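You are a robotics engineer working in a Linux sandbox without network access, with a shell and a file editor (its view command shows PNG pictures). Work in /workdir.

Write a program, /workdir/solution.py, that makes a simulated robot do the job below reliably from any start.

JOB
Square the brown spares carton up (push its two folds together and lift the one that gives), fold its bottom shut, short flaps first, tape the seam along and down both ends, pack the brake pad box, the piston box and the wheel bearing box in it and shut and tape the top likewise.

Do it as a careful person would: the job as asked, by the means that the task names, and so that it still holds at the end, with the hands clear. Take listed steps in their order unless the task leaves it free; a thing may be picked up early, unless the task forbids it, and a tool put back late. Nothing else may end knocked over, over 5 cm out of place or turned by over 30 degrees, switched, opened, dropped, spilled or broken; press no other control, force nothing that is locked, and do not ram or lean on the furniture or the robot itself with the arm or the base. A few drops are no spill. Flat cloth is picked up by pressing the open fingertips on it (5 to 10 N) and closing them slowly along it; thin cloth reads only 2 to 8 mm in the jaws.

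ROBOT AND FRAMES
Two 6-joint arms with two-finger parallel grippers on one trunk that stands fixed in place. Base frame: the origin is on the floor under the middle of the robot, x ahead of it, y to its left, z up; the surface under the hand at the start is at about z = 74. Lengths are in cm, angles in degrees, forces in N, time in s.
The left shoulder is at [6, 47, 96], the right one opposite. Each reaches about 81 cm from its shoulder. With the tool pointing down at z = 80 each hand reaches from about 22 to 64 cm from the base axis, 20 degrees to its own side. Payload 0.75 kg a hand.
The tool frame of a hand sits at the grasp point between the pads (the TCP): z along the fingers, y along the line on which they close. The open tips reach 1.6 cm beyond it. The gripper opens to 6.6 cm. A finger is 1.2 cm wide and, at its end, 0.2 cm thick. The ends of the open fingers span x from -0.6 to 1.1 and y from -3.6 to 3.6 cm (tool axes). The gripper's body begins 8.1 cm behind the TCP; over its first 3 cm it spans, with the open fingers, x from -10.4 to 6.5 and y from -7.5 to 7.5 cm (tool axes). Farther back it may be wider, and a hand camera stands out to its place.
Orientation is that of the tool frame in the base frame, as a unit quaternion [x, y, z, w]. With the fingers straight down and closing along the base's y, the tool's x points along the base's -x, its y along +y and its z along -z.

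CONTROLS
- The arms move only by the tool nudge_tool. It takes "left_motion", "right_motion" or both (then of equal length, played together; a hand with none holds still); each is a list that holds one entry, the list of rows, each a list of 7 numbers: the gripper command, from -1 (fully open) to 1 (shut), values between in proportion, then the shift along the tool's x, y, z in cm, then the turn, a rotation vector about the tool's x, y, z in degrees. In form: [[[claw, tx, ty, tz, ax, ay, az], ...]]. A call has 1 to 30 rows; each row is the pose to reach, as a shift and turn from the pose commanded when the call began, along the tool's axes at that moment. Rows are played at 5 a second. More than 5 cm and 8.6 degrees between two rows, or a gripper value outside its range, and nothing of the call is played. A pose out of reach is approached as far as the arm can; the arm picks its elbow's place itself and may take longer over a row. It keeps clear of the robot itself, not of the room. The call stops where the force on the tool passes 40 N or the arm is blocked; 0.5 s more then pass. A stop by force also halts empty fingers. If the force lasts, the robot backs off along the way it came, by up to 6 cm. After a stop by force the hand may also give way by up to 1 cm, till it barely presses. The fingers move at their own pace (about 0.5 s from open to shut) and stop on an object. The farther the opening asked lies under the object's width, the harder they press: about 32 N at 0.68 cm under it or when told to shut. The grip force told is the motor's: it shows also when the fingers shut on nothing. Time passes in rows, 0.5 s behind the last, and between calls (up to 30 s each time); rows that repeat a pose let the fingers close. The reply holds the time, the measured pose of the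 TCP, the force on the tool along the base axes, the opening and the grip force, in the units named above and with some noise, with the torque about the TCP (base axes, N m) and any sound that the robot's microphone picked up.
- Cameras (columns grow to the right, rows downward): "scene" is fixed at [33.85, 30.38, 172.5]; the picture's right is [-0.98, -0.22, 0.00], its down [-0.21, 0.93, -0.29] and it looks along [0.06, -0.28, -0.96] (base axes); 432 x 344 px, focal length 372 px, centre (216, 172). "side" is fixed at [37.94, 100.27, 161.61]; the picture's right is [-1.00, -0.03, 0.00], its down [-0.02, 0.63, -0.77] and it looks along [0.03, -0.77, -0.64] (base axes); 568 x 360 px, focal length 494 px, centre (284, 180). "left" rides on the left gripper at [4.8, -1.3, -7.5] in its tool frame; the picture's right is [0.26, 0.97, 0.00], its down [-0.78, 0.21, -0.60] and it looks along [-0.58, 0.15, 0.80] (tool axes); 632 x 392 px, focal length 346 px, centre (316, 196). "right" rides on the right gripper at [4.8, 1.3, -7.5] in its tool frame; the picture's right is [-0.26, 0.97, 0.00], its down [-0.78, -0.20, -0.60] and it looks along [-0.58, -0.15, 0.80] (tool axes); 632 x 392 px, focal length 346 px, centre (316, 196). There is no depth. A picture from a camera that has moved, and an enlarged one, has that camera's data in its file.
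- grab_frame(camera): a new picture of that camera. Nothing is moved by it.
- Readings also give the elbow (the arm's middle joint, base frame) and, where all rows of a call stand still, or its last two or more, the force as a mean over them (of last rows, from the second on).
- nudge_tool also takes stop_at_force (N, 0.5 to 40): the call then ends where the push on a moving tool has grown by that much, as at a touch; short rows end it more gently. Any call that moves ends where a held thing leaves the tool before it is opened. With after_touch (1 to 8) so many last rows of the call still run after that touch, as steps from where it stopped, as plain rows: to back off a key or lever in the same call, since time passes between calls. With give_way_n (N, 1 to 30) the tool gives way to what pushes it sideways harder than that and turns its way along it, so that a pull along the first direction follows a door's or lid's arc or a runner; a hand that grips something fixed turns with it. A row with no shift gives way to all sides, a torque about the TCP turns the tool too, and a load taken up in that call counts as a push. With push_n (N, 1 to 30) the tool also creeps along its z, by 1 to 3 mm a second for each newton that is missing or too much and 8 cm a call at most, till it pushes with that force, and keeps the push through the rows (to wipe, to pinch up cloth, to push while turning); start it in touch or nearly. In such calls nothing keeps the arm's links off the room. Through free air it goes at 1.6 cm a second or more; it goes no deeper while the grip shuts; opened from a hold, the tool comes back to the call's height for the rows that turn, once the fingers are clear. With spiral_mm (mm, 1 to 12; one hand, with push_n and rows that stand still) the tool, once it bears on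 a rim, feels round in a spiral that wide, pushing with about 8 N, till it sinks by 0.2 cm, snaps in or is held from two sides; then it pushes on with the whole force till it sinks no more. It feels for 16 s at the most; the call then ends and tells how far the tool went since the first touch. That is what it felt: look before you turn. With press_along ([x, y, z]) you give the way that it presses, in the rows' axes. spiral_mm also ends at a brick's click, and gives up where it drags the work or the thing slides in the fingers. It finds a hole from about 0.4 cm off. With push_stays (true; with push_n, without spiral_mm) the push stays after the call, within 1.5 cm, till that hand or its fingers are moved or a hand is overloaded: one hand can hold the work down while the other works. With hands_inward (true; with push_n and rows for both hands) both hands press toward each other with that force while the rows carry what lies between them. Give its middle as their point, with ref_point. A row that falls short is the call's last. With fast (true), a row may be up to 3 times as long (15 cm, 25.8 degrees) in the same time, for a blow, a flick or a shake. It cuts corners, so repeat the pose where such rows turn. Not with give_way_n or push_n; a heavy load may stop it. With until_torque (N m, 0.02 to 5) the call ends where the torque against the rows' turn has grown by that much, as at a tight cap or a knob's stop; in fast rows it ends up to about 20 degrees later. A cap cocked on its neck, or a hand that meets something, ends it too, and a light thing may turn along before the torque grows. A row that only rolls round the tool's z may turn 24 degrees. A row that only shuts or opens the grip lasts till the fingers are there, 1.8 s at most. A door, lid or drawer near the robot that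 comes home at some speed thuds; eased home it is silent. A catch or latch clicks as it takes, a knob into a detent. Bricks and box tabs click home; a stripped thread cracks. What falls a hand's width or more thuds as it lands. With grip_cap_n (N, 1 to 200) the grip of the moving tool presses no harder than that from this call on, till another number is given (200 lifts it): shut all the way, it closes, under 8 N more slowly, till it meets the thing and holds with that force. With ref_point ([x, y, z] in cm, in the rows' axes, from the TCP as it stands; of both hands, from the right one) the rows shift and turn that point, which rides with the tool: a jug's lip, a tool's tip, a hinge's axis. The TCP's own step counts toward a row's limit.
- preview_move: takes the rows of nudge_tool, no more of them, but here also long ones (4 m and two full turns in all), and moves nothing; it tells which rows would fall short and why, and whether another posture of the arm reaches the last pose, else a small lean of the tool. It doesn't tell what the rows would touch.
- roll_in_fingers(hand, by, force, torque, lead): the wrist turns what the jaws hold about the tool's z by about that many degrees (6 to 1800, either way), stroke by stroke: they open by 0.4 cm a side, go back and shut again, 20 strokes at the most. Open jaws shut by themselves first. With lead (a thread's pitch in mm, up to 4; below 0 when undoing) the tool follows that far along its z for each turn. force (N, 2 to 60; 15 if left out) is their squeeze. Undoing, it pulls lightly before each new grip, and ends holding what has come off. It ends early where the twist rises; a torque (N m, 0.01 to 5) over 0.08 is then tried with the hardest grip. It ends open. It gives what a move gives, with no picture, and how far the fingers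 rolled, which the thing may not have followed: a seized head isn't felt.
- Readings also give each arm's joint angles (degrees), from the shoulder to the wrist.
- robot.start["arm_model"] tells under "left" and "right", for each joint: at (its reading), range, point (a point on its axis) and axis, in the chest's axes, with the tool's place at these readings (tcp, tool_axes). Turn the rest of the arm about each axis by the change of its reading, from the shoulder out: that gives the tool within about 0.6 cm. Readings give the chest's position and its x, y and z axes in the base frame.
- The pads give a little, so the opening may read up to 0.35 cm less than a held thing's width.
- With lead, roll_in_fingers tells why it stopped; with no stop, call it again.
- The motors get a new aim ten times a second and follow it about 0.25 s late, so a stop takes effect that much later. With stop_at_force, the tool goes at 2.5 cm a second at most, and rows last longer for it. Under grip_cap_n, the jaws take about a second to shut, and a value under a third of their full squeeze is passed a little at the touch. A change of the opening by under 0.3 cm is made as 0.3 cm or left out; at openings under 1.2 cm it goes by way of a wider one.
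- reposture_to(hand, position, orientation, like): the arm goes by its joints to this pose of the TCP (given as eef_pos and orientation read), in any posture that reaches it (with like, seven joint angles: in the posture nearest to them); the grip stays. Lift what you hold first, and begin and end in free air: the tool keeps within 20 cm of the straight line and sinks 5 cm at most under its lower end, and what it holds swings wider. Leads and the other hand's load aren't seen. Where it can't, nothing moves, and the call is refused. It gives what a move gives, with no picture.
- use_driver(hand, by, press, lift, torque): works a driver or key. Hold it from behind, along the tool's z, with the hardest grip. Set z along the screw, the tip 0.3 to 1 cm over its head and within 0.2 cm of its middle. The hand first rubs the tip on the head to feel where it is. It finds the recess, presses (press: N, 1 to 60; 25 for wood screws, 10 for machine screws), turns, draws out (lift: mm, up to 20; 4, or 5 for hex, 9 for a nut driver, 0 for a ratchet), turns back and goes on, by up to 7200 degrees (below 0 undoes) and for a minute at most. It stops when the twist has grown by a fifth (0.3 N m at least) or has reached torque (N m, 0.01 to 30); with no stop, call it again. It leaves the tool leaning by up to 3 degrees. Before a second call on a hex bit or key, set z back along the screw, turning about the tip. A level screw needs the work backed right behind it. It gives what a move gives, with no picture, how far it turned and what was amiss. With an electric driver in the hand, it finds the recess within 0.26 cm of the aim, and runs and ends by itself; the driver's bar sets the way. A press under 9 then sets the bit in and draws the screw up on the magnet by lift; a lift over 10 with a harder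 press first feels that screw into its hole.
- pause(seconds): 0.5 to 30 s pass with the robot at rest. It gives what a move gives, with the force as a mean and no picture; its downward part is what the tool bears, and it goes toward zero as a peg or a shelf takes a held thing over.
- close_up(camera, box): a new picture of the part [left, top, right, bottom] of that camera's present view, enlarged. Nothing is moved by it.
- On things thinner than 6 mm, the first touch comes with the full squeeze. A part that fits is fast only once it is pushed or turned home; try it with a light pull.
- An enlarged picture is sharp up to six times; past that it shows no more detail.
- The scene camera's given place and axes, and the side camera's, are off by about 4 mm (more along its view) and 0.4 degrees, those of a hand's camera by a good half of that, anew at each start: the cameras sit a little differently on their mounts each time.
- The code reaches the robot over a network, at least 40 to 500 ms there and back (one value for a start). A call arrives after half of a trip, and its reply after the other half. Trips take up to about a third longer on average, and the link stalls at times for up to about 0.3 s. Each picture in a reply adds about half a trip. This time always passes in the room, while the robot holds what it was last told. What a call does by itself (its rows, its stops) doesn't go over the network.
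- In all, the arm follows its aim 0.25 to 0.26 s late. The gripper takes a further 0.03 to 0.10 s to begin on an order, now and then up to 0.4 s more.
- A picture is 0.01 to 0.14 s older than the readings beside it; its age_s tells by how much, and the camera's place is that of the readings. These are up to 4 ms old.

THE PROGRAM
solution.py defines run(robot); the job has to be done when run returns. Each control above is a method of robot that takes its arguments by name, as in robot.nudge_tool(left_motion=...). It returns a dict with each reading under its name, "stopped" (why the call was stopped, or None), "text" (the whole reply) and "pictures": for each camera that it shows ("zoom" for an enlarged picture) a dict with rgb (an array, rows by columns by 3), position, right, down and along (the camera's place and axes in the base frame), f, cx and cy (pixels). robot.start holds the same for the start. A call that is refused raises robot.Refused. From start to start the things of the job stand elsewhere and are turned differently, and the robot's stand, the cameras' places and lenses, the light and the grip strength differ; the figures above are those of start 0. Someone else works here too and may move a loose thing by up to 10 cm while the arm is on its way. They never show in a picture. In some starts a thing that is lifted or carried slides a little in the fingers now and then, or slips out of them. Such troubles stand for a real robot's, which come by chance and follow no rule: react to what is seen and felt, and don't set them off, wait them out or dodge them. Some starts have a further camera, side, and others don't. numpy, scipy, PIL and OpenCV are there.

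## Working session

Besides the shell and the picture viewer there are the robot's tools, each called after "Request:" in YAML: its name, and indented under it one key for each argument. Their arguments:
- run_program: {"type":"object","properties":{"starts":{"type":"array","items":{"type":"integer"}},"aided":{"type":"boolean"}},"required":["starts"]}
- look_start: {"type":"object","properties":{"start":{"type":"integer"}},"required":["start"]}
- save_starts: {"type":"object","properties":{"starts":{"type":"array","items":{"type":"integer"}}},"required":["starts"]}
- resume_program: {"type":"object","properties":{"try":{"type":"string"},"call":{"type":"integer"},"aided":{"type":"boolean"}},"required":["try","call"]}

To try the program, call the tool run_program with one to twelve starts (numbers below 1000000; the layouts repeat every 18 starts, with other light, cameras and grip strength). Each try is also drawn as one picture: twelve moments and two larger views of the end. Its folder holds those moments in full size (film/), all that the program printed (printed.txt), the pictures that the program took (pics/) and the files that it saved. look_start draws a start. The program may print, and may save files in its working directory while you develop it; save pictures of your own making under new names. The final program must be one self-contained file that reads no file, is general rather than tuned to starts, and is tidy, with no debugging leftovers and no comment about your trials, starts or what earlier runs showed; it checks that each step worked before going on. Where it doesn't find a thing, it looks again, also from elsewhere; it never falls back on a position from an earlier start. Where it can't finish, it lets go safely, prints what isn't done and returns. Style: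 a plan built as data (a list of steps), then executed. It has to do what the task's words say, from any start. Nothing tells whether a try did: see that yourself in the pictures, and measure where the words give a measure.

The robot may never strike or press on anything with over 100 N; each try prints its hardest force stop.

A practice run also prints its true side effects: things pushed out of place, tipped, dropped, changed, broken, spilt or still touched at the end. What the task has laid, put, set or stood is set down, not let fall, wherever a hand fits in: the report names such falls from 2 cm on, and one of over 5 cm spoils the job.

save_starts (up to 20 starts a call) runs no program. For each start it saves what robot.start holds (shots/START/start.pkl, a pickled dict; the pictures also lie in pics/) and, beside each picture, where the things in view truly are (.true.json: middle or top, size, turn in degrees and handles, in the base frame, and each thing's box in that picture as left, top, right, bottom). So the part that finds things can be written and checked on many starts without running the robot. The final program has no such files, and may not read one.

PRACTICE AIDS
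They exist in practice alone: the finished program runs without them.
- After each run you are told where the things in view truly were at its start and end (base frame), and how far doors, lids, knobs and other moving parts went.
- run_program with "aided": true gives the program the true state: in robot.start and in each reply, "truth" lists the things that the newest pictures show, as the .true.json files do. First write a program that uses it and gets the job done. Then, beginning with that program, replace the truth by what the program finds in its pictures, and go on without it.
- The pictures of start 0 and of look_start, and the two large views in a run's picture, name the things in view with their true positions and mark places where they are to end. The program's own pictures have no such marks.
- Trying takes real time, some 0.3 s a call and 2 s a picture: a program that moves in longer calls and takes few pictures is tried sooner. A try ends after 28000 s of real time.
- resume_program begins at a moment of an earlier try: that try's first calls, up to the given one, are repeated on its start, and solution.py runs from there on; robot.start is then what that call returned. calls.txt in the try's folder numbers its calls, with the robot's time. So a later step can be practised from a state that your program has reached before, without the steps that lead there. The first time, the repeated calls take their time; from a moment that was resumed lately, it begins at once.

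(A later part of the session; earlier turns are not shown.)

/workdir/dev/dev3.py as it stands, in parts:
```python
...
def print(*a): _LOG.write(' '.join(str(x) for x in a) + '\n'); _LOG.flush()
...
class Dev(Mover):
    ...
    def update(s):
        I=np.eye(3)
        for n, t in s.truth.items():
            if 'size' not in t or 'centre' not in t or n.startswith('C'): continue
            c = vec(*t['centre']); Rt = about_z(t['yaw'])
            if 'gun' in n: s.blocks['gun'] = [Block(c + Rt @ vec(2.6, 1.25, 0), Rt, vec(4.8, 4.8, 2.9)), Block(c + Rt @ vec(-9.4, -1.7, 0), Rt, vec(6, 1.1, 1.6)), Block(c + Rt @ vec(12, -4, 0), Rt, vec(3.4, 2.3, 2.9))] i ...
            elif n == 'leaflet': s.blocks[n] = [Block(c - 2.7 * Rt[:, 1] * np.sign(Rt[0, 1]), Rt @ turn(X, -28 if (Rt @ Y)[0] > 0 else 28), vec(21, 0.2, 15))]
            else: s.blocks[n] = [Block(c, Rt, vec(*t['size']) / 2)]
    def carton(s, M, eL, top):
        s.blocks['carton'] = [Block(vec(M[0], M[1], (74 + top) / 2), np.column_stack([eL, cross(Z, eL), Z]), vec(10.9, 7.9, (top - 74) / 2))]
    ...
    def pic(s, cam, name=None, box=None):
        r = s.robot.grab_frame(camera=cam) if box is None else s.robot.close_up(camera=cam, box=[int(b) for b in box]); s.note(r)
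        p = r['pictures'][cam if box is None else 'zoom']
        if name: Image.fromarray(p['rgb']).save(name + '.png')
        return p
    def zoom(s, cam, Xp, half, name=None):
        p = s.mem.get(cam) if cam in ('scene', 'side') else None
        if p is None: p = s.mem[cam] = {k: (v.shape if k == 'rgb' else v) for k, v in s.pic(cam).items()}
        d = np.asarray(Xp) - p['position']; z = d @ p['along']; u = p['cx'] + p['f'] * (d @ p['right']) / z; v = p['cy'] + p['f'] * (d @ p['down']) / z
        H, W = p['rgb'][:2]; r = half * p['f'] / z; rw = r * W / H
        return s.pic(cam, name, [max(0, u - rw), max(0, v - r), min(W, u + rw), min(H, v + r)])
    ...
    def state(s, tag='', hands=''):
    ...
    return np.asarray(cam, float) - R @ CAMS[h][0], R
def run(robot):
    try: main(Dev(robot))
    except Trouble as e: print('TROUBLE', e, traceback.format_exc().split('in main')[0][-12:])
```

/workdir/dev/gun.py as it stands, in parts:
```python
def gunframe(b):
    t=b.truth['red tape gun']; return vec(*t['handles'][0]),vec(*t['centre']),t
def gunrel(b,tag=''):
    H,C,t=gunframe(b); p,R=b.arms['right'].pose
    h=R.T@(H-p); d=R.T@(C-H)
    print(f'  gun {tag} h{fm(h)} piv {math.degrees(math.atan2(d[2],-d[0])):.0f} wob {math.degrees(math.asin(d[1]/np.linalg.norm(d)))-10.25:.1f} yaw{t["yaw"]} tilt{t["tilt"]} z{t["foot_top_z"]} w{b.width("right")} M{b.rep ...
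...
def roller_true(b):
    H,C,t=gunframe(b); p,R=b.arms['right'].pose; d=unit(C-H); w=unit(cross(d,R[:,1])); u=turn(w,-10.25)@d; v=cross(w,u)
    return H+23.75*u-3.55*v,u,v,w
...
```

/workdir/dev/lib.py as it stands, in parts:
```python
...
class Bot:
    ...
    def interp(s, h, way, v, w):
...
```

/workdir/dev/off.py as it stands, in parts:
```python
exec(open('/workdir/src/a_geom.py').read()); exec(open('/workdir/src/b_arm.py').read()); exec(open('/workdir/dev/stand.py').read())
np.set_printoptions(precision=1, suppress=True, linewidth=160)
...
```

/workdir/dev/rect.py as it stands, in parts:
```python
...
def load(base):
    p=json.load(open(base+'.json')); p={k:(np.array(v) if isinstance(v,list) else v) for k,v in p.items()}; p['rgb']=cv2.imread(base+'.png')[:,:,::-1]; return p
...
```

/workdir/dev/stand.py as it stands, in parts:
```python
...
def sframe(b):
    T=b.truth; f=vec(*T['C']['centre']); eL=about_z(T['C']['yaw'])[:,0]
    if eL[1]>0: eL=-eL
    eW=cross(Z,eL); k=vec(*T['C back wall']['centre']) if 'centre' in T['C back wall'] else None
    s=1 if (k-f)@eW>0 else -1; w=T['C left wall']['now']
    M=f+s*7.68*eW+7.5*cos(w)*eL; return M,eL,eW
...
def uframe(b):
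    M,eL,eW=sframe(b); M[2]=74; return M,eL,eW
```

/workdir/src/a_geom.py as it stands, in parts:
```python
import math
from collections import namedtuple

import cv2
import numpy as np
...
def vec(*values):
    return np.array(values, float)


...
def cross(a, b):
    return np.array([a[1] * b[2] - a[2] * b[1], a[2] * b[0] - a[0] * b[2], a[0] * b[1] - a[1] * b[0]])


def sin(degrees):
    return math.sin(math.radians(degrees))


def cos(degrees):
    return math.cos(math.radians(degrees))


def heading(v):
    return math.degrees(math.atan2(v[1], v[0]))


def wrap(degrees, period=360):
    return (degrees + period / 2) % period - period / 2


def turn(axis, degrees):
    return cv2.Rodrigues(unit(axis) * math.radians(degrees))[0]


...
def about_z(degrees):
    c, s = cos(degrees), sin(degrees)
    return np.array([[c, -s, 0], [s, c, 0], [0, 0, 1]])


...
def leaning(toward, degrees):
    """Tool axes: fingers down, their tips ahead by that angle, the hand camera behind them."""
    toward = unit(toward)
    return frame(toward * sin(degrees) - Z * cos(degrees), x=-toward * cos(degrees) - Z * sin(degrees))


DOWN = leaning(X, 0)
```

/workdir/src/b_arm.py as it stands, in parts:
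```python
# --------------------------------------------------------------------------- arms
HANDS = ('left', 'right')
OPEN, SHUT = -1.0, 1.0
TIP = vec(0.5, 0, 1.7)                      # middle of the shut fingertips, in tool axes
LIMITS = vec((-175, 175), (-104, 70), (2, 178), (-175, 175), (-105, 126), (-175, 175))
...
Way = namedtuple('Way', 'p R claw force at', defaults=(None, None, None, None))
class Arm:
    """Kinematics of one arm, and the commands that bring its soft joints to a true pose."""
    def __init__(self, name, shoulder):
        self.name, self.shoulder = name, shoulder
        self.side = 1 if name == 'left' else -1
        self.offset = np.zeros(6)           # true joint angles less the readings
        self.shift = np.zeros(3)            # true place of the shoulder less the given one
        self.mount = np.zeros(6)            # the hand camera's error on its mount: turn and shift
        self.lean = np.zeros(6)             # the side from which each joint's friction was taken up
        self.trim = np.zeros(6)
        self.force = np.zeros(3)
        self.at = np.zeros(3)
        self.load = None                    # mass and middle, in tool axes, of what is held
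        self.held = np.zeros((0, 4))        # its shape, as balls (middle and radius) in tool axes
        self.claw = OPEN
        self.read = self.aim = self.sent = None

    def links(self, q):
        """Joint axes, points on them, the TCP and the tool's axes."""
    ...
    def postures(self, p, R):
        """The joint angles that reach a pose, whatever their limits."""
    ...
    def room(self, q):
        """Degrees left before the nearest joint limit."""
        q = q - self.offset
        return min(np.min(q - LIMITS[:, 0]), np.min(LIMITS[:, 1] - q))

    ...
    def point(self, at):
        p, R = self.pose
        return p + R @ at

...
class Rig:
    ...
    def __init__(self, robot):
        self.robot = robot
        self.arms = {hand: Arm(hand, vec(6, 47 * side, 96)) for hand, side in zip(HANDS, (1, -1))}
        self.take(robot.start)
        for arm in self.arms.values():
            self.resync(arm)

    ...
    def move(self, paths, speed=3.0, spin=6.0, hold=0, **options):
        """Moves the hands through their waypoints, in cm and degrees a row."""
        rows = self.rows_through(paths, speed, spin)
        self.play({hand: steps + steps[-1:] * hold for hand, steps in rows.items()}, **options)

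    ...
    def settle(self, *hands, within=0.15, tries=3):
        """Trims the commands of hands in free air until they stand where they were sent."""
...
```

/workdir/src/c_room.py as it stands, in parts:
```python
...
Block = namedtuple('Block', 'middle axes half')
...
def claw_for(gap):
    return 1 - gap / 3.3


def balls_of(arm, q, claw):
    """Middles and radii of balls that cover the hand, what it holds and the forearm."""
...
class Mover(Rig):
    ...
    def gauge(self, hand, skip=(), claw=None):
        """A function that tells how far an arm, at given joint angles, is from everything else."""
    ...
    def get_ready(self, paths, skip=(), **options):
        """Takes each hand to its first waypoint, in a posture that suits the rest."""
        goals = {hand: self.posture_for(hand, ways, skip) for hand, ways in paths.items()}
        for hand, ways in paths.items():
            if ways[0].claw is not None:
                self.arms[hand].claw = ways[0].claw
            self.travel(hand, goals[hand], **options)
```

View /workdir/tmp/a.png

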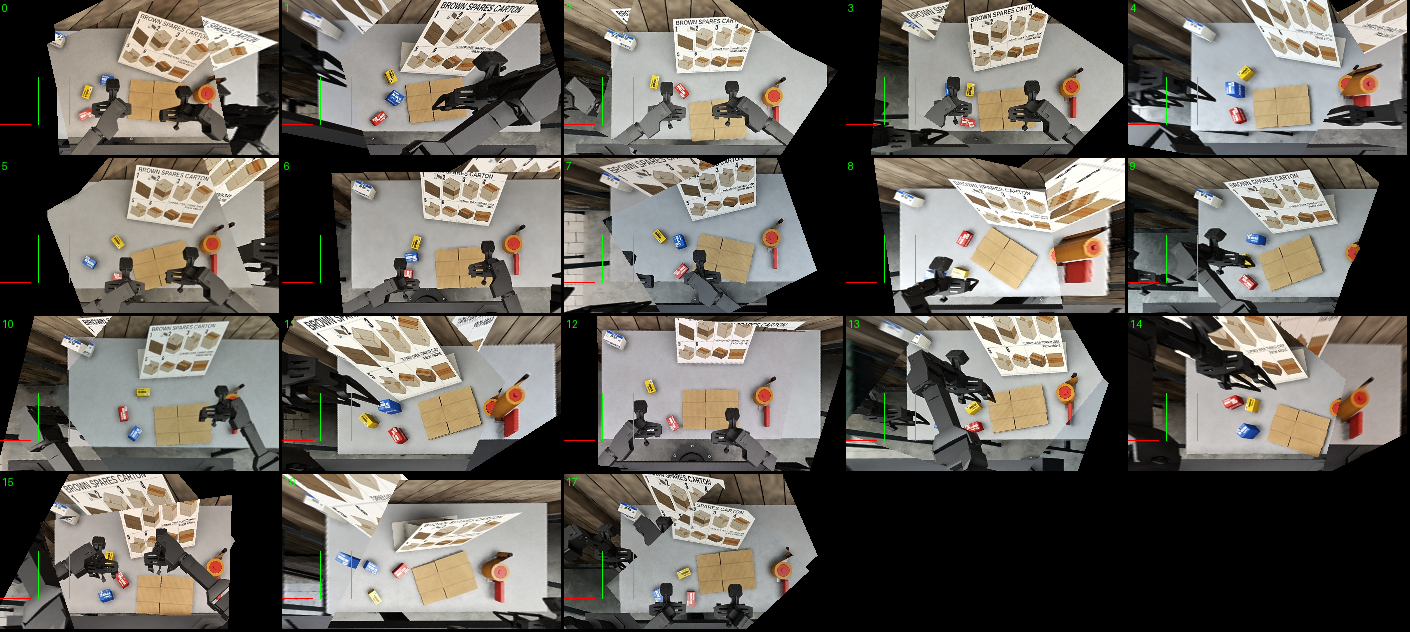

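```bash
cd /workdir
cat > src/e_poses.py <<'EOF'

# --------------------------------------------------------------------------- poses of the hands at the work
LEAD = vec(0, 0, 1.7)                       # the front corner of leaning fingertips
PAD = vec(0.8, 0, 1.7)                      # where leaning fingertips bear on something level


def between_hands(spot, height, roll=0, gap=0, push=0, lean=86):
    """Both hands with spread fingertips on the carton's short walls, rolled about its length."""
    return {hand: Way(spot.at(-side * (10.9 + gap), 0, height), turn(-spot.along, roll) @ leaning(side * spot.along, lean),
                      claw_for(3.3), side * push * spot.along, TIP) for hand, side in SIDES.items()}


def astride(body, flap, angle, reach, lift=0, push=0, roll=0, gap=6.6):
    """Both open hands astride the ends of a long flap (-1 front, 1 back), the inner fingertip on the short flap."""
    ways = {}
    for hand, side in SIDES.items():
        inward = side * body.along
        normal, outward = Z * sin(angle) - inward * cos(angle), inward * sin(angle) + Z * cos(angle)
        R = leaning(inward, 55)
        outer = flap * np.sign(R[:, 1] @ body.across)
        ways[hand] = Way(body.at(-side * 10.67, flap * 2.48, 4.7) + reach * outward + (0.3 + lift) * normal,
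                         R @ about_z(outer * roll), claw_for(gap), -push * normal, vec(0.6, -outer * (gap / 2 + 0.1), 1.7))
    return ways


def on_long_flap(body, flap, along, reach, angle, lift=0, push=0):
    """A point on the outside of a long flap, and a push there."""
    inward = -flap * body.across
    normal, outward = Z * sin(angle) - inward * cos(angle), inward * sin(angle) + Z * cos(angle)
    return body.at(along, flap * 7.68, 5.05) + reach * outward + (0.25 + lift) * normal, -push * normal


HOLD_ALONG, HOLD_SLANT, HOLD_LEAN, HOLD_PUSH = 3.0, 30, 54, 15


def hold_axes(body):
    """The open left hand, coming from the front with one fingertip on each long flap."""
    return leaning(body.along * sin(HOLD_SLANT) + body.across * cos(HOLD_SLANT), HOLD_LEAN)


def holding(body, along=HOLD_ALONG, across=0, lift=0, push=HOLD_PUSH, brace=0):
    return Way(body.at(along, across, 5.3 + lift), hold_axes(body), OPEN, brace * body.along - push * Z, PAD)


class Grip:
    """The tape gun in the right hand. Its own axes run from the handle to the roller, to the roll's side, and across."""
    MASS, ROLLER = 0.4, vec(23.75, -3.55, 0)
    BALLS = vec(*[(u, 0, 0, 1.9) for u in (-4.5, -1.5, 1.5, 4.5)], (8, 0, -1.5, 2.6), (17, -1, -1.5, 2.6), (20, -2, -1.5, 2.2),
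                *[(12 + 2.6 * cos(a), 2.95 + 2.6 * sin(a), 0, 3.2) for a in range(0, 360, 60)],
                *[(23, -3, w, 1.7) for w in (-1.6, 0, 1.6)])

    def __init__(self, handle, pivot):
        self.handle, self.pivot = handle, pivot
        u = vec(-cos(pivot), 0, sin(pivot))
        self.axes = np.column_stack([u, Y, cross(u, Y)])
        self.roller = handle + self.axes @ self.ROLLER
        self.load = self.MASS, handle + self.axes @ vec(11, 1.5, 0)
        self.balls = np.c_[handle + self.BALLS[:, :3] @ self.axes.T, self.BALLS[:, 3]]

    def way(self, p, travel, slant, force=None):
        """The roller at p and the handle ahead of it by the slant; the gun's give in the fingers is allowed for."""
        force = np.zeros(3) if force is None else force
        u, v = -Z * cos(slant) - travel * sin(slant), Z * sin(slant) - travel * cos(slant)
        R = np.column_stack([u, v, cross(u, v)]) @ self.axes.T
        moment = (cross(R @ self.roller, -force) + cross(R @ self.load[1], -9.81 * self.MASS * Z)) @ cross(u, v) / 100
        give = turn(self.axes[:, 2], np.sign(moment) * np.interp(abs(moment), [0, 0.5, 0.9, 1.3, 2.5], [0, 1.8, 5.5, 7, 8]))
        return Way(p, R @ give.T, SHUT, force, give @ self.roller)
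EOF
python3 - <<'EOF'
s=open('/workdir/src/a_geom.py').read()
if 'class Spot' not in s:
    s=s.replace("DOWN = leaning(X, 0)\n",'''class Spot(namedtuple('Spot', 'middle along')):
    """A place with a level direction."""

    @property
    def across(self):
        return cross(Z, self.along)

    @property
    def axes(self):
        return np.column_stack([self.along, self.across, Z])

    def at(self, along=0, across=0, up=0):
        return self.middle + self.axes @ (along, across, up)

    def raised(self, up):
        return Spot(self.at(up=up), self.along)

    def toward(self, other, share):
        return Spot(self.middle + share * (other.middle - self.middle),
                    about_z(share * wrap(heading(other.along) - heading(self.along))) @ self.along)

    def near(self, other, distance, degrees):
        return (np.linalg.norm((self.middle - other.middle)[:2]) < distance
                and abs(wrap(heading(self.along) - heading(other.along))) < degrees)


def spot_at(x, y, direction, z):
    return Spot(vec(x, y, z), vec(cos(direction), sin(direction), 0))
''')
    open('/workdir/src/a_geom.py','w').write(s)
s=open('/workdir/src/b_arm.py').read()
s=s.replace("HANDS = ('left', 'right')\n","HANDS = ('left', 'right')\nSIDES = {'left': 1, 'right': -1}\n").replace("self.side = 1 if name == 'left' else -1","self.side = SIDES[name]").replace("for hand, side in zip(HANDS, (1, -1))}","for hand, side in SIDES.items()}")
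open('/workdir/src/b_arm.py','w').write(s)
EOF
cat > dev/off2.py <<'EOF'
for f in ('a_geom','b_arm','c_room','e_poses'): exec(open(f'/workdir/src/{f}.py').read())
np.set_printoptions(precision=1, suppress=True, linewidth=160)
def fm(v, n=0): return '(' + ' '.join(f'{x:.{n}f}' for x in np.ravel(v)) + ')'
ARM={h:Arm(h,vec(6,47*s,96)) for h,s in SIDES.items()}
def tcp(w): return w.p-(0 if w.at is None else w.R@w.at)
def reach(h,w): return np.linalg.norm(tcp(w)-20*w.R[:,2]-ARM[h].shoulder)
def qs(h,w): return ARM[h].postures(tcp(w),w.R)
def sh(h,w): return f'{h[0]} d{reach(h,w):.1f} '+' '.join(fm(q)+('' if ARM[h].room(q)>3 else '!') for q in qs(h,w))
def gap(wl,wr):
    a,ra=balls_of(ARM['left'],qs('left',wl)[0],wl.claw); b,rb=balls_of(ARM['right'],qs('right',wr)[0],wr.claw)
    D=np.linalg.norm(a[:,None]-b,axis=2)-ra[:,None]-rb; i,j=np.unravel_index(D.argmin(),D.shape); return f'{D.min():.1f}[{i},{j}]'
EOF
cat > tmp/t.py <<'EOF'
exec(open('/workdir/dev/off2.py').read())
for hc in (12.55,5.35):
    body=spot_at(40.5,-16,-102,74+hc); g=Grip(vec(0,0,0)-1.3*vec(-cos(108),0,sin(108)),108); ARM['right'].held=g.balls
    H=holding(body); print('hold',sh('left',H)); print('band',sh('left',holding(body,1,-6)))
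    for L,W,z,f,F in [(26,5,-2,20,(0,0)),(15,8,3,35,(0,0)),(0,9,3,45,(0,0)),(-14,8,3,45,(0,0)),(-15,0,2,38,(0,0)),(-13.5,0,-1,28,(0,0)),(-13,0,-4.6,19,(0,0)),(-11.85,0,-4.6,19,(8,0)),(-11.85,0,-1,26,(7,3)),(-9,0,1,24,(2,-2)),(-6,0,1,24,(4,-8)),(0,0,1,26,(4,-8)),(10,0,1,36,(1,-2)),(11.85,0,-2,52,(-7,-3)),(11.85,0,-7,52,(-7,-3)),(11.85,0,-7,30,(-4,0))]:
        w=g.way(body.at(L,W,5.25+z),body.along,f,F[0]*body.along+F[1]*Z); Hh=H if not (W==0 and L>-8) else holding(body,1,-6.3)
        print((L,W,z,f),sh('right',w),gap(Hh,w) if qs('right',w) else '')
EOF
python3 tmp/t.py
```

```text
hold l d59.2 (69 58 36 -34 41 43) (69 58 36 146 -41 -137)
band l d54.4 (73 43 63 -49 34 63) (73 43 63 131 -34 -117)
(26, 5, -2, 20) r d42.8 (-11 -18 101 20 78 3) (-11 -18 101 -160 -78 -177)! 15.4[6,28]
(15, 8, 3, 35) r d45.3 (-9 -12 95 34 77 7) (-9 -12 95 -146 -77 -173)! 10.4[4,33]
(0, 9, 3, 45) r d44.0 (7 -8 98 40 59 15) (7 -8 98 -140 -59 -165) 4.5[1,33]
(-14, 8, 3, 45) r d48.6 (28 4 85 26 49 38) (28 4 85 -154 -49 -142) 6.2[15,13]
(-15, 0, 2, 38) r d48.7 (42 1 84 7 53 59) (42 1 84 -173 -53 -121)! 3.2[12,25]
(-13.5, 0, -1, 28) r d52.1 (46 9 73 -1 65 63) (46 9 73 179 -65 -117)! 2.6[12,25]
(-13, 0, -4.6, 19) r d55.2 (50 20 60 -7 75 66) (50 20 60 173 -75 -114)! 2.8[15,8]
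(-11.85, 0, -4.6, 19) r d56.6 (51 23 53 -11 85 64) (51 23 53 169 -85 -116) 1.0[12,31]
(-11.85, 0, -1, 26) r d54.3 (48 13 64 -6 77 63) (48 13 64 174 -77 -117)! -0.3[12,25]
(-9, 0, 1, 24) r d53.6 (46 8 67 -4 76 61) (46 8 67 176 -76 -119)! -1.1[12,25]
(-6, 0, 1, 24) r d53.1 (44 6 69 -6 81 59) (44 6 69 174 -81 -121)! 1.4[1,33]
(0, 0, 1, 26) r d48.8 (37 -6 84 -2 75 52) (37 -6 84 178 -75 -128)! 3.2[0,33]
(10, 0, 1, 36) r d39.3 (4 -26 111 29 68 18) (4 -26 111 -151 -68 -162) 7.0[4,33]
(11.85, 0, -2, 52) r d30.0 (-28 -24 132 62 77 -24) (-28 -24 132 -118 -77 156) 7.2[4,33]
(11.85, 0, -7, 52) r d26.9 (-28 -19 139 65 72 -35) (-28 -19 139 -115 -72 145) 8.4[4,33]
(11.85, 0, -7, 30) r d33.6 (5 -26 124 33 56 10) (5 -26 124 -147 -56 -170) 7.1[4,25]
hold l d58.5 (69 62 41 -42 33 53) (69 62 41 138 -33 -127)
band l d53.7 (73 49 67 -61 28 77) (73 49 67 119 -28 -103)
(26, 5, -2, 20) r d37.4 (-11 -18 115 21 65 -2) (-11 -18 115 -159 -65 178)! 15.4[6,28]
(15, 8, 3, 35) r d40.0 (-9 -13 109 37 66 -2) (-9 -13 109 -143 -66 178)! 10.4[4,33]
(0, 9, 3, 45) r d39.4 (7 -6 110 47 49 3) (7 -6 110 -133 -49 -177)! 4.5[1,33]
(-14, 8, 3, 45) r d44.5 (28 5 97 33 37 29) (28 5 97 -147 -37 -151) 6.2[15,13]
(-15, 0, 2, 38) r d44.2 (42 1 98 9 39 56) (42 1 98 -171 -39 -124) 3.2[12,25]
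(-13.5, 0, -1, 28) r d47.9 (46 9 87 -2 51 64) (46 9 87 178 -51 -116)! 2.6[12,25]
(-13, 0, -4.6, 19) r d51.5 (50 19 75 -8 61 68) (50 19 75 172 -61 -112) 2.8[15,8]
(-11.85, 0, -4.6, 19) r d52.9 (51 22 70 -11 70 67) (51 22 70 169 -70 -113) 1.0[12,31]
(-11.85, 0, -1, 26) r d50.0 (48 12 80 -7 63 65) (48 12 80 173 -63 -115)! -0.3[12,25]
(-9, 0, 1, 24) r d49.0 (46 7 83 -4 62 62) (46 7 83 176 -62 -118)! -1.1[12,25]
(-6, 0, 1, 24) r d48.4 (44 4 85 -6 66 61) (44 4 85 174 -66 -119)! 1.4[1,33]
(0, 0, 1, 26) r d43.6 (37 -7 99 -2 61 53) (37 -7 99 178 -61 -127)! 3.2[0,33]
(10, 0, 1, 36) r d33.5 (4 -26 124 32 56 10) (4 -26 124 -148 -56 -170) 7.0[4,33]
(11.85, 0, -2, 52) r d25.7 (-28 -16 141 67 69 -40) (-28 -16 141 -113 -69 140) 7.2[4,33]
(11.85, 0, -7, 52) r d23.5 (-28 -8 146 72 65 -53) (-28 -8 146 -108 -65 127) 8.4[4,33]
(11.85, 0, -7, 30) r d28.6 (5 -22 135 41 44 -2) (5 -22 135 -139 -44 178)! 7.1[4,25]
```

```bash
cd /workdir && cat > tmp/t.py <<'EOF'
exec(open('/workdir/dev/off2.py').read())
g=Grip(-1.3*vec(-cos(104),0,sin(104)),104); ARM['right'].held=g.balls
for st in ((40.5,-16,-102),(40.5,-18,-96),(40.5,-19,-90)):
  for hc in (12.55,5.35):
    body=spot_at(*st,74+hc)
    ws=[g.way(body.at(L,W,5.25+z),body.along,f,F[0]*body.along+F[1]*Z) for L,W,z,f,F in [(-11.85,0,-4.6,19,(8,0)),(-11.85,0,-1,24,(7,3)),(-9,0,1,24,(2,-2)),(-8,0,1,24,(2,-2))]]
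    print(st,hc,sh('right',ws[0]))
    for L0,be in ((0,20),(-2,22),(0,26),(2,30)):
        R=leaning(body.along*sin(be)+body.across*cos(be),62)@about_z(180); H=Way(body.at(L0,0,5.3),R,OPEN,None,vec(0.2,0,1.7))
        if qs('left',H): 
            P,r=balls_of(ARM['left'],qs('left',H)[0],OPEN); low=P[np.argmin(P[:,2]-r)]
            print('   ',L0,be,sh('left',H),[gap(H,w) for w in ws],fm(low))
        else: print('   ',L0,be,reach('left',H))
EOF
python3 tmp/t.py
```

```text
(40.5, -16, -102) 12.55 r d57.3 (50 25 49 -7 89 62) (50 25 49 173 -89 -118)!
    0 20 l d56.1 (71 51 56 -65 38 -100) (71 51 56 115 -38 80) ['-0.4[7,25]', '-0.4[7,26]', '-0.8[7,26]', '-1.2[7,26]'] (27 -8 90)
    -2 22 l d54.0 (69 46 65 -70 33 -94) (69 46 65 110 -33 86) ['-2.2[7,25]', '-2.1[7,26]', '-1.8[6,33]', '-2.8[6,33]'] (28 -5 90)
    0 26 l d55.0 (69 48 61 -67 30 -101) (69 48 61 113 -30 79) ['-1.1[7,25]', '-1.1[7,26]', '-1.4[7,26]', '-1.9[7,33]'] (28 -6 90)
    2 30 l d56.0 (69 50 56 -61 28 -109) (69 50 56 119 -28 71) ['0.2[8,25]', '-0.5[8,25]', '-0.8[8,26]', '-1.1[7,26]'] (28 -8 90)
(40.5, -16, -102) 5.35 r d53.5 (50 23 67 -7 73 64) (50 23 67 173 -73 -116)!
    0 20 l d55.9 (71 57 57 -76 35 -87) (71 57 57 104 -35 93) ['-0.4[7,25]', '-0.4[7,26]', '-0.8[7,26]', '-1.2[7,26]'] (27 -8 83)
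    -2 22 l d53.7 (69 53 66 -84 31 -79) (69 53 66 96 -31 101) ['-2.2[7,25]', '-2.1[7,26]', '-1.8[6,33]', '-2.8[6,33]'] (28 -5 83)
    0 26 l d54.7 (69 55 62 -81 28 -84) (69 55 62 99 -28 96) ['-1.1[7,25]', '-1.1[7,26]', '-1.4[7,26]', '-1.9[7,33]'] (28 -6 83)
    2 30 l d55.7 (69 57 58 -76 25 -91) (69 57 58 104 -25 89) ['0.2[8,25]', '-0.5[8,25]', '-0.8[8,26]', '-1.1[7,26]'] (28 -8 83)
(40.5, -18, -96) 12.55 r d55.5 (48 19 58 -5 85 55) (48 19 58 175 -85 -125)!
    0 20 l d59.4 (73 62 34 -58 50 -107) (73 62 34 122 -50 73) ['-0.4[7,25]', '-0.4[7,26]', '-0.8[7,26]', '-1.2[7,26]'] (26 -11 90)
    -2 22 l d57.1 (72 53 50 -64 43 -100) (72 53 50 116 -43 80) ['-2.2[7,25]', '-2.1[7,26]', '-1.8[6,33]', '-2.8[6,33]'] (27 -9 90)
    0 26 l d58.0 (72 56 45 -60 41 -106) (72 56 45 120 -41 74) ['-1.1[7,25]', '-1.1[7,26]', '-1.4[7,26]', '-1.9[7,33]'] (27 -10 90)
    2 30 l d59.0 (71 60 37 -54 39 -115) (71 60 37 126 -39 65) ['0.2[8,25]', '-0.5[8,25]', '-0.8[8,26]', '-1.1[7,26]'] (28 -11 90)
(40.5, -18, -96) 5.35 r d51.7 (48 18 74 -5 70 56) (48 18 74 175 -70 -124)!
    0 20 l d59.1 (73 67 37 -64 46 -98)! (73 67 37 116 -46 82)! ['-0.4[7,25]', '-0.4[7,26]', '-0.8[7,26]', '-1.2[7,26]'] (26 -11 83)
    -2 22 l d56.8 (72 60 52 -72 40 -89) (72 60 52 108 -40 91) ['-2.2[7,25]', '-2.1[7,26]', '-1.8[6,33]', '-2.8[6,33]'] (27 -9 83)
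    0 26 l d57.7 (72 63 47 -69 37 -95) (72 63 47 111 -37 85) ['-1.1[7,25]', '-1.1[7,26]', '-1.4[7,26]', '-1.9[7,33]'] (27 -10 83)
    2 30 l d58.7 (71 66 40 -63 35 -103) (71 66 40 117 -35 77) ['0.2[8,25]', '-0.5[8,25]', '-0.8[8,26]', '-1.1[7,26]'] (28 -11 83)
(40.5, -19, -90) 12.55 r d54.4 (47 16 63 -2 82 49) (47 16 63 178 -82 -131)!
    0 20 61.916617637490944
    -2 22 l d59.5 (74 62 33 -59 54 -105) (74 62 33 121 -54 75) ['-2.2[7,25]', '-2.1[7,26]', '-1.8[6,33]', '-2.8[6,33]'] (26 -11 90)
    0 26 l d60.4 (73 68 21 -54 54 -114)! (73 68 21 126 -54 66)! ['-1.1[7,25]', '-1.1[7,26]', '-1.4[7,26]', '-1.9[7,33]'] (26 -12 90)
    2 30 61.31493018345525
(40.5, -19, -90) 5.35 r d50.4 (47 15 79 -3 68 49) (47 15 79 177 -68 -131)!
    0 20 61.65314229457695
    -2 22 l d59.2 (74 68 36 -65 50 -95)! (74 68 36 115 -50 85)! ['-2.2[7,25]', '-2.1[7,26]', '-1.8[6,33]', '-2.8[6,33]'] (26 -11 83)
    0 26 l d60.1 (73 73 26 -60 49 -104)! (73 73 26 120 -49 76)! ['-1.1[7,25]', '-1.1[7,26]', '-1.4[7,26]', '-1.9[7,33]'] (26 -12 83)
    2 30 61.048858126340825
```

```bash
cd /workdir && python3 - <<'EOF'
s=open('src/e_poses.py').read()
a=s.index("HOLD_ALONG, HOLD_SLANT"); b=s.index("class Grip:")
s=s[:a]+'''def holding(body, along=-0.5, across=1.6, lift=0, push=15, brace=0):
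    """The shut left fingers, camera up, lying across the seam from the front."""
    R = leaning(body.along * sin(18) + body.across * cos(18), 63) @ about_z(180)
    return Way(body.at(along, across, 5.3 + lift), R, SHUT, brace * body.along - push * Z, LEAD)


'''+s[b:]
open('src/e_poses.py','w').write(s)
EOF
cat > src/f_job.py <<'EOF'

# --------------------------------------------------------------------------- the job
FLAT_PLACE, TAPE_PLACE, PACK_PLACE = (41, -8, -90), (40.5, -16, -101), (40.5, 2, -90)
ON_FLAPS, ON_BOTTOM = 12.55, 5.35           # height of the middle of the walls
PIVOT, GRASP = 105, 1.6                     # the gun's angle in the fingers, and where they take its handle


class Job(Watcher):
    def both(self, stages, **options):
        self.move({hand: [stage[hand] for stage in stages] for hand in HANDS}, **options)

    def ready_both(self, stages):
        self.get_ready({hand: [stage[hand] for stage in stages] for hand in HANDS}, ('carton',))
        self.settle(*HANDS)

    def place(self, where):
        return spot_at(*where, self.level)

    def carry(self, goal, heights, rolls=(0, 0), lift=0, lean=86):
        """Takes the carton between both hands to the goal, rolling it about its length on the way."""
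        start = self.carton

        def at(share, up, gap=0, push=6):
            height, roll = (a + share * (b - a) for a, b in (heights, rolls))
            return between_hands(start.toward(goal, share), height + up, roll, gap, push, lean)

        take = [at(0, 0, 3.5, 0), at(0, 0, 1, 0), at(0, 0, 0, 0), at(0, 0)]
        bring = [at(share, lift) for share in np.linspace(0, 1, 7)]
        leave = [at(1, 0.1), at(1, 0.1, 0, 0), at(1, 0.1, 3.5, 0)]
        self.ready_both(take + bring + leave)
        self.both(take[1:], speed=0.7, hold=3)
        self.both(bring, speed=1.5, spin=5)
        self.both(leave[:1], speed=0.8, hold=1)
        self.both(leave[1:], speed=0.8)
        self.carton = goal

    def fold_flaps(self, height, flap, shorts_down):
        """Folds the short flaps in and, holding them there, creases one long flap down over them."""
        body = self.carton.raised(height)
        if shorts_down:
            come = [astride(body, flap, 90, -4, 3.5), astride(body, flap, 90, 2.5, 1.5)]
        else:
            come = [astride(body, flap, 0, 5.5, 4), astride(body, flap, 0, 5.5, 1), astride(body, flap, 0, 5.5)]
            come += [astride(body, flap, angle, reach, 0, 15 / reach) for angle, reach in
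                     ((8, 5.5), (20, 5.5), (35, 5.5), (50, 5.2), (65, 4.5), (80, 3.7), (92, 3))]

        def down(roll=0, gap=6.6):
            return astride(body, flap, 100, 2.5, 0, 6, roll, gap)

        crease = [down(roll) for roll in range(0, 81, 10)] + [down(80, gap) for gap in (6.2, 5.7, 5.2, 4.8, 4.4)]
        leave = [down(80, 5.5), down(80), down(40), down(), astride(body, flap, 90, 2.5, 1.5), astride(body, flap, 90, -4, 3.5)]
        self.ready_both(come + crease + leave)
        self.both(come[1:], speed=0.8)
        self.both(crease, speed=0.8, spin=5, hold=3)
        self.both(leave, speed=1.2, spin=6)

    def shut_flaps(self, height):
        """Presses both long flaps flat; the left hand stays to hold them."""
        body = self.carton.raised(height)

        def back(angle, lift=0, push=0):
            p, force = on_long_flap(body, 1, 5.5, 5, angle, lift, push)
            return Way(p, leaning(-body.along, 45), SHUT, force, PAD)

        def front(angle, lift=0, push=0):
            p, force = on_long_flap(body, -1, -0.5, 6, angle, lift, push)
            return holding(body)._replace(p=p, force=force)

        come = {'left': [front(25, 4), front(30, 0.5)], 'right': [back(25, 4), back(28, 1)]}
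        first = [back(angle, 0, push) for angle, push in ((30, 0.5), (40, 1.5), (52, 2.5), (65, 3.5), (78, 4), (90, 6))]
        second = [front(angle, 0, push) for angle, push in ((38, 1), (50, 2), (63, 3), (75, 3.5), (85, 3.5))]
        second += [holding(body, lift=0.5, push=3), holding(body, push=8), holding(body)]
        leave = [back(90), back(90, 3), back(90, 8)]
        self.get_ready({'left': come['left'] + second, 'right': come['right'] + first + leave}, ('carton',))
        self.settle(*HANDS)
        self.move(come, speed=1.2)
        self.move({'right': first}, speed=0.8)
        self.move({'left': second}, speed=0.7, hold=1)
        self.move({'right': leave}, speed=1.5)

    def over_gun(self, tilt, lean, up=0):
        """The hand on the gun's handle while the gun stands on its nose, tilted up by that angle."""
        length = 24.75 - GRASP
        p = self.gun.at(GRASP + length * (1 - cos(tilt)) + 2.9 * sin(tilt), 0, length * sin(tilt) + 2.9 * cos(tilt) + up)
        return Way(p, leaning(self.gun.along, lean))

    def take_gun(self):
        """Lifts the gun by its handle, so that it swings down in the fingers and hangs from them."""
        arm = self.arms['right']
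        come = [self.over_gun(0, 22, 7)._replace(claw=OPEN), self.over_gun(0, 22, 0.2)]
        rise = [self.over_gun(tilt, 22 + tilt / 5, 0.2) for tilt in (10, 20, 30, 40, 50, 58)] + [self.over_gun(58, 34, 6)]
        self.get_ready({'right': come + rise}, ('gun',))
        self.settle('right')
        self.move({'right': come[1:]}, speed=1.5)
        self.move({'right': [Way(None, claw=SHUT)]}, hold=4, grip_cap_n=200)
        self.blocks['gun'] = []
        arm.load = 0.2, np.zeros(3)
        self.move({'right': rise}, speed=1.8)
        self.find_grip()
        if self.grip.pivot < PIVOT - 3:
            self.move({'right': [self.over_gun(58, 34 + PIVOT - self.grip.pivot, 6)]}, spin=2, hold=2)
            self.find_grip()

    def return_gun(self):
        """Stands the gun on its nose where it lay, and lays it down."""
        arm = self.arms['right']
        lean = self.grip.pivot - 64
        self.move({'right': [self.over_gun(64, lean, 7), self.over_gun(64, lean, 1)]}, speed=2, spin=4)
        arm.load, arm.held = (0.2, np.zeros(3)), np.zeros((0, 4))
        self.move({'right': [self.over_gun(tilt, 22 + (lean - 22) * tilt / 64, 0.2) for tilt in (55, 45, 35, 25, 15, 6, 0)]},
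                  speed=1.5)
        arm.load = None
        self.move({'right': [Way(None, claw=OPEN)]}, hold=3)
        self.move({'right': [self.over_gun(0, 22, 8)]}, speed=2)

    def roller(self, body, along, up, slant, push=(0, 0), across=0):
        """The roller's middle, measured from the middle of the seam."""
        return self.grip.way(body.at(along, across, 5.25 + up), body.along, slant, push[0] * body.along + push[1] * Z)

    def tape(self, height):
        body = self.carton.raised(height)
        roller = partial(self.roller, body)
        self.move({'right': [roller(26, 0, 20, across=7), roller(15, 3, 35, across=9), roller(0, 3, 45, across=11),
                             roller(-14, 3, 45, across=9), roller(-15, 2, 38), roller(-13.8, -1, 28), roller(-13, -4.8, 18)]})
        self.mark('wall')
        self.move({'right': [roller(-11.85, -4.8, 18), roller(-11.85, -4.8, 18, (4, 0)), roller(-11.85, -4.8, 18, (9, 0))],
                   'left': [holding(body), holding(body, brace=-1), holding(body, brace=-3.5)]}, speed=0.4, hold=4)
        self.mark('stick')
        self.move({'right': [roller(-11.85, -4, 18, (7.5, 2)), roller(-11.85, -1.2, 23, (7, 3))]}, speed=0.4)
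        self.mark('up')
        self.move({'right': [roller(-11.85, -0.2, 24, (4, 2)), roller(-11.6, 0.8, 24, (3, 0.5)), roller(-10.6, 1, 24, (2, -1)),
                             roller(-9, 1, 24, (1.5, -2.5))],
                   'left': [holding(body, brace=-1.5), holding(body), holding(body), holding(body)]}, speed=0.3)
        self.mark('edge')
        self.move({'left': [holding(body, push=0), holding(body, 0, 0.5, 0.8, 0), holding(body, 1, -6.2, 0.8, 0),
                            holding(body, 1, -6.2, 0, 11)]}, speed=1)
        self.mark('band')
        self.move({'right': [roller(-8, 1, 24, (4, -8)), roller(0, 1, 27, (4, -8)), roller(8, 1, 34, (4, -8))],
                   'left': [holding(body, 1, -6.2, 0, 11, -1.5)]*3}, speed=0.6)
        self.mark('top')
        self.move({'left': [holding(body, 1, -6.2, 0, 0), holding(body, 0, -6.2, 1, 0), holding(body, -2, 0.5, 1, 0),
                            holding(body, -2, 0.5)]}, speed=1)
        self.move({'right': [roller(9.5, 1, 40, (2.5, -5)), roller(10.6, 1, 46, (1.2, -2.5))]}, speed=0.4, spin=2)
        self.mark('far')
        self.move({'right': [roller(11.5, 0.7, 50, (0, -2)), roller(11.85, -0.3, 52, (-2, -1.5)), roller(11.85, -1.2, 54, (-4, -2))]},
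                  speed=0.3)
        self.mark('over')
        for depth in (2, 3.5, 5, 6.5):
            self.move({'right': [roller(11.85, -depth, 54, (-7, -3))], 'left': [holding(body, -2, 0.5, brace=3)]}, speed=0.4)
            self.mark(f'down{depth}')
        for slant in (46, 38, 30, 24):
            self.move({'right': [roller(11.85, -6.5, slant, (-5, -1))], 'left': [holding(body, -2, 0.5, brace=2)]}, speed=0.8, spin=2)
            self.mark(f'cut{slant}')
        self.move({'right': [roller(11.85, -6.5, 26), roller(14.5, -5.5, 26), roller(19, 1, 18)],
                   'left': [holding(body, -2, 0.5)] * 3}, speed=1)
        self.move({'left': [holding(body, -2, 0.5, 0, 0), holding(body, -2, 0, 9, 0)]}, speed=1.5)
EOF
python3 - <<'EOF'
s=open('/workdir/src/a_geom.py').read()
s=s.replace("from collections import namedtuple\n","from collections import namedtuple\nfrom functools import partial\n"); open('/workdir/src/a_geom.py','w').write(s)
s=open('/workdir/dev/dev3.py').read()
s=s.replace("    def carton(s, M","    def cblock(s, M")
s=s[:s.index('def run(robot)')]
s+='''
class Watcher(Dev):
    level=74.0
    def find_grip(s):
        s.pic('right','grip%d'%s.reply['clock']); H,C,t=gunframe(s); p,R=s.arms['right'].pose; h=R.T@(H-p); d=R.T@(C-H); h[1]=0
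        s.grip=s.mem['grip']=Grip(h,math.degrees(math.atan2(d[2],-d[0]))); gunrel(s)
        s.arms['right'].load=s.grip.load; s.arms['right'].held=s.grip.balls
    def see(s,top,tag=None):
        s.zoom('scene',s.mem.get('M',vec(40,-8,82)),24,tag); M,eL,eW=uframe(s); s.carton=Spot(M,eL); s.mem['M']=M+8*Z; s.update(); s.cblock(M,eL,74+top); s.state(tag or '')
    def mark(s,tag):
        s.n=getattr(s,'n',0)+1; r=s.arms['right'].point(s.grip.roller); s.zoom('scene' if r[1]<-10 else 'side',r,11,f'm{s.n:02d}{tag}'); s.state(tag,'lr')
        r,u,v,w=roller_true(s); M,eL,eW=sframe(s); d=r-M-5.25*Z
        print('      roller',fm((d@eL,d@eW,d[2]),1),'phi %.0f'%math.degrees(math.atan2(-u@eL,-u[2])),'side %.0f'%math.degrees(math.asin(u@eW)),'M',s.reply['right_moment'])
'''
open('/workdir/dev/dev4.py','w').write(s)
open('/workdir/dev/run.py','w').write('''
def run(robot):
    try: main(Job(robot))
    except Trouble as e: print('TROUBLE', e, traceback.format_exc()[-600:])
''')
EOF
cat > dev/mk.sh <<'EOF'
#!/bin/bash
cd /workdir; cat src/a_geom.py src/b_arm.py src/c_room.py src/e_poses.py dev/dev4.py src/f_job.py dev/gun.py dev/stand.py dev/run.py "$@" > solution.py; python3 -m py_compile solution.py && echo ok
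EOF
cat > dev/e49.py <<'EOF'
FROM='076_start0'
def main(b):
    b.see(17.9); [b.blocks.pop(n,0) for n in ('piston box','brake pad box','wheel bearing box')]
    for n in ('piston box','brake pad box','wheel bearing box'): b.truth.pop(n,0)
    up=b.update
    def u2():
        up(); [b.blocks.pop(n,0) for n in ('piston box','brake pad box','wheel bearing box')]
    b.update=u2
    b.carry(b.place(TAPE_PLACE),(6,6),lean=65); b.see(17.9,'a0')
    b.fold_flaps(ON_BOTTOM,-1,False); b.see(17.9,'a1')
    b.fold_flaps(ON_BOTTOM,1,True); b.see(17.3,'a2')
    b.shut_flaps(ON_BOTTOM); b.see(10.6,'a3'); b.state('','l'); b.pic('left','a4')
    H,C,t=gunframe(b); b.gun=b.mem['gun']=spot_at(H[0],H[1],t['yaw'],74); b.take_gun(); b.zoom('scene',(45,-35,92),25,'a5')
EOF
dev/mk.sh dev/e49.py; grep nudge runs/076_start0/calls.txt | tail -1
```

```text
ok
261 532.8 s nudge_tool
```

```bash
cd /workdir && cat > dev/mock.py <<'EOF'
import pickle,time
for f in ('a_geom','b_arm','c_room','e_poses'): exec(open(f'/workdir/src/{f}.py').read())
np.set_printoptions(precision=1, suppress=True, linewidth=160)
def fm(v, n=0): return '(' + ' '.join(f'{x:.{n}f}' for x in np.ravel(v)) + ')'
class Fake:
    def __init__(s,k): s.start=pickle.load(open(f'/workdir/shots/{k}/start.pkl','rb'))
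class Watcher(Mover):
    level=74.0; rows=0
    def play(s,rows,**o):
        s.rows+=max(map(len,rows.values()))
        for h,st in rows.items():
            a=s.arms[h]; g=s.gauge(h,('carton','table','gun' if h=='right' else '')+(HANDS if len(rows)>1 else ())); Q=np.array([a.aim]+[x[0] for x in st])
            c=min(g(q) for q in Q); j=np.abs(np.diff(Q,axis=0)).max(); d=max(np.linalg.norm(a.links(q)[1][3]-a.shoulder) for q in Q); rm=min(map(a.room,Q))
            if c<0.5 or j>14 or d>58.5 or rm<6: print(f'   {sys._getframe(2).f_code.co_name}:{sys._getframe(2).f_lineno} {h} clear {c:.1f} jump {j:.0f} reach {d:.1f} room {rm:.0f}',fm(Q[0]),fm(Q[-1]))
            a.aim,a.claw,a.force,a.at=st[-1]; a.read=a.aim-a.offset
    def find_grip(s):
        s.grip=Grip(-1.2*vec(-cos(PIVOT),0,sin(PIVOT)),PIVOT); s.arms['right'].load=s.grip.load; s.arms['right'].held=s.grip.balls
    def mark(s,t): pass
    def cb(s,top): s.blocks['carton']=[Block(s.carton.at(up=top/2),s.carton.axes,vec(10.9,7.9,top/2))]
import sys
exec(compile(open('/workdir/src/f_job.py').read(),'f_job','exec'))
EOF
cat > tmp/t.py <<'EOF'
exec(open('/workdir/dev/mock.py').read())
for H,gp in ((ON_BOTTOM,(35,-45.2)),(ON_FLAPS,(40,-65.2)),(ON_FLAPS,(35,-55.2))):
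    b=Job(Fake(0)); b.carton=b.place(PACK_PLACE); b.cb(17.9); b.gun=spot_at(*gp,0,74); t=time.time()
    for f in (lambda:b.carry(b.place(TAPE_PLACE),(6,6),lean=65),lambda:b.cb(H+12.5),lambda:b.fold_flaps(H,-1,False),lambda:b.fold_flaps(H,1,True),lambda:b.shut_flaps(H),lambda:b.cb(H+5.25),b.take_gun,lambda:b.tape(H),b.return_gun):
        f(); 
    print(b.rows,time.time()-t)
EOF
python3 tmp/t.py
```

```text
   both:10 left clear 18.6 jump 4 reach 59.7 room 4 (35 54 51 58 62 -90) (41 66 31 54 62 -78)
   both:10 left clear 18.0 jump 5 reach 59.7 room 2 (41 66 31 54 62 -78) (43 57 50 59 54 -166)
   both:10 left clear 18.0 jump 6 reach 59.7 room 2 (43 57 50 59 54 -166) (35 54 51 58 62 -90)Traceback (most recent call last):
  File "/workdir/tmp/t.py", line 5, in <module>
    f();
    ~^^
  File "f_job", line 92, in take_gun
  File "<string>", line 120, in get_ready
  File "<string>", line 115, in posture_for
Trouble: the right arm has no room at [ 37. -45.  84.]
```

```bash
cd /workdir && cat > tmp/t2.py <<'EOF'
exec(open('/workdir/dev/mock.py').read())
b=Job(Fake(0)); a=b.arms['right']
for gp in ((35,-45.2),(40,-65.2),(35,-55.2)):
    b.gun=spot_at(*gp,0,74); g=b.gauge('right',HANDS)
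    for w in [b.over_gun(0,22,7),b.over_gun(0,22,.2)]+[b.over_gun(t,22+t/5,.2) for t in (20,40,58)]+[b.over_gun(58,34,6),b.over_gun(58,44,6)]:
        print(fm(w.p),[ (fm(q),round(g(q),1)) for q in a.postures(w.p,w.R)][:1])
EOF
python3 tmp/t2.py
```

```text
(37 -45 84) [('(4 -2 145 -6 16 10)', np.float64(8.1))]
(37 -45 77) [('(4 13 146 -135 2 140)', np.float64(1.3))]
(39 -45 85) [('(4 -1 142 -8 13 12)', np.float64(9.0))]
(44 -45 91) [('(4 -4 131 -5 24 7)', np.float64(15.5))]
(50 -45 95) [('(3 1 117 -4 29 6)', np.float64(19.5))]
(50 -45 101) [('(3 -4 110 -3 39 5)', np.float64(25.3))]
(50 -45 101) [('(3 -7 119 -6 25 8)', np.float64(25.4))]
(42 -65 84) [('(-33 13 123 26 28 -54)', np.float64(8.1))]
(42 -65 77) [('(-33 24 124 42 18 -72)', np.float64(1.3))]
(44 -65 85) [('(-32 14 121 31 27 -58)', np.float64(9.0))]
(49 -65 91) [('(-29 12 110 25 35 -47)', np.float64(15.5))]
(55 -65 95) [('(-26 16 95 22 40 -39)', np.float64(19.5))]
(55 -65 101) [('(-26 13 89 19 48 -35)', np.float64(25.3))]
(55 -65 101) [('(-27 10 98 33 36 -48)', np.float64(25.4))]
(37 -55 84) [('(-20 -0 142 23 19 -40)', np.float64(8.1))]
(37 -55 77) [('(-20 15 144 83 7 -101)', np.float64(1.3))]
(39 -55 85) [('(-19 1 140 29 17 -45)', np.float64(9.0))]
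(44 -55 91) [('(-16 -2 128 19 26 -31)', np.float64(15.5))]
(50 -55 95) [('(-14 2 115 15 31 -25)', np.float64(19.5))]
(50 -55 101) [('(-14 -2 108 12 41 -21)', np.float64(25.3))]
(50 -55 101) [('(-15 -5 117 23 28 -32)', np.float64(25.4))]
```

```bash
cd /workdir && python3 - <<'EOF'
s=open('src/f_job.py').read()
s=s.replace("self.over_gun(0, 22, 7)._replace(claw=OPEN), self.over_gun(0, 22, 0.2)]","self.over_gun(0, 4, 7)._replace(claw=OPEN), self.over_gun(0, 4, 0.2)]")
s=s.replace("self.over_gun(tilt, 22 + tilt / 5, 0.2)","self.over_gun(tilt, 4 + tilt / 2, 0.2)")
s=s.replace("22 + (lean - 22) * tilt / 64","4 + (lean - 4) * tilt / 64").replace("self.over_gun(0, 22, 8)","self.over_gun(0, 4, 8)")
open('src/f_job.py','w').write(s)
s=open('dev/e49.py').read()
s=s.replace("    b.carry(b.place(TAPE_PLACE),(6,6),lean=65); b.see(17.9,'a0')\n","")
s=s.replace("    b.shut_flaps","    b.carry(b.place(TAPE_PLACE),(6.5,6.5),lean=65); b.see(17.3,'a25')\n    b.shut_flaps")
open('dev/e49.py','w').write(s)
EOF
cat > tmp/t.py <<'EOF'
exec(open('/workdir/dev/mock.py').read())
for H,gp in ((ON_BOTTOM,(35,-45.2)),(ON_FLAPS,(40,-65.2)),(ON_FLAPS,(35,-55.2))):
    b=Job(Fake(0)); b.carton=b.place(PACK_PLACE); b.cb(H+12.5); b.gun=spot_at(*gp,0,74); t=time.time()
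    for f in (lambda:b.fold_flaps(H,-1,False),lambda:b.fold_flaps(H,1,True),lambda:b.carry(b.place(TAPE_PLACE),(H+1,H+1),lean=65),lambda:b.cb(H+12.5),lambda:b.shut_flaps(H),lambda:b.cb(H+5.25),b.take_gun,lambda:b.tape(H),b.return_gun):
        f(); 
    print(b.rows,time.time()-t)
EOF
python3 tmp/t.py
```

```text
   tape:123 right clear 0.1 jump 7 reach 52.4 room 49 (3 -4 110 -3 39 5) (49 21 72 -5 64 64)
   tape:129 right clear -1.9 jump 1 reach 54.2 room 46 (50 24 66 -9 74 64) (48 16 72 -5 70 62)
   tape:135 left clear -1.8 jump 2 reach 56.8 room 10 (70 60 52 106 -38 92) (78 55 63 101 -43 102)
   tape:138 left clear -0.5 jump 0 reach 54.6 room 15 (78 55 63 101 -43 102) (78 55 63 101 -43 102)
   tape:141 left clear -0.5 jump 2 reach 55.0 room 14 (78 55 63 101 -43 102) (70 56 61 100 -37 99)
816 0.49940013885498047
   tape:123 right clear 0.1 jump 5 reach 56.2 room 41 (-26 13 89 19 48 -35) (49 22 55 -4 79 63)
   tape:129 right clear -1.9 jump 1 reach 58.0 room 35 (50 26 47 -8 90 62) (48 19 54 -5 86 61)
   tape:135 left clear -1.8 jump 2 reach 57.1 room 16 (70 54 50 115 -40 80) (78 48 61 109 -45 91)
842 0.5994918346405029
   tape:123 right clear 0.1 jump 5 reach 56.2 room 41 (-14 -2 108 12 41 -21) (49 22 55 -4 79 63)
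   tape:129 right clear -1.9 jump 1 reach 58.0 room 35 (50 26 47 -8 90 62) (48 19 54 -5 86 61)
   tape:135 left clear -1.8 jump 2 reach 57.1 room 16 (70 54 50 115 -40 80) (78 48 61 109 -45 91)
835 0.5922586917877197
```

```bash
cd /workdir && dev/mk.sh dev/e49.py
```

```text
ok
```

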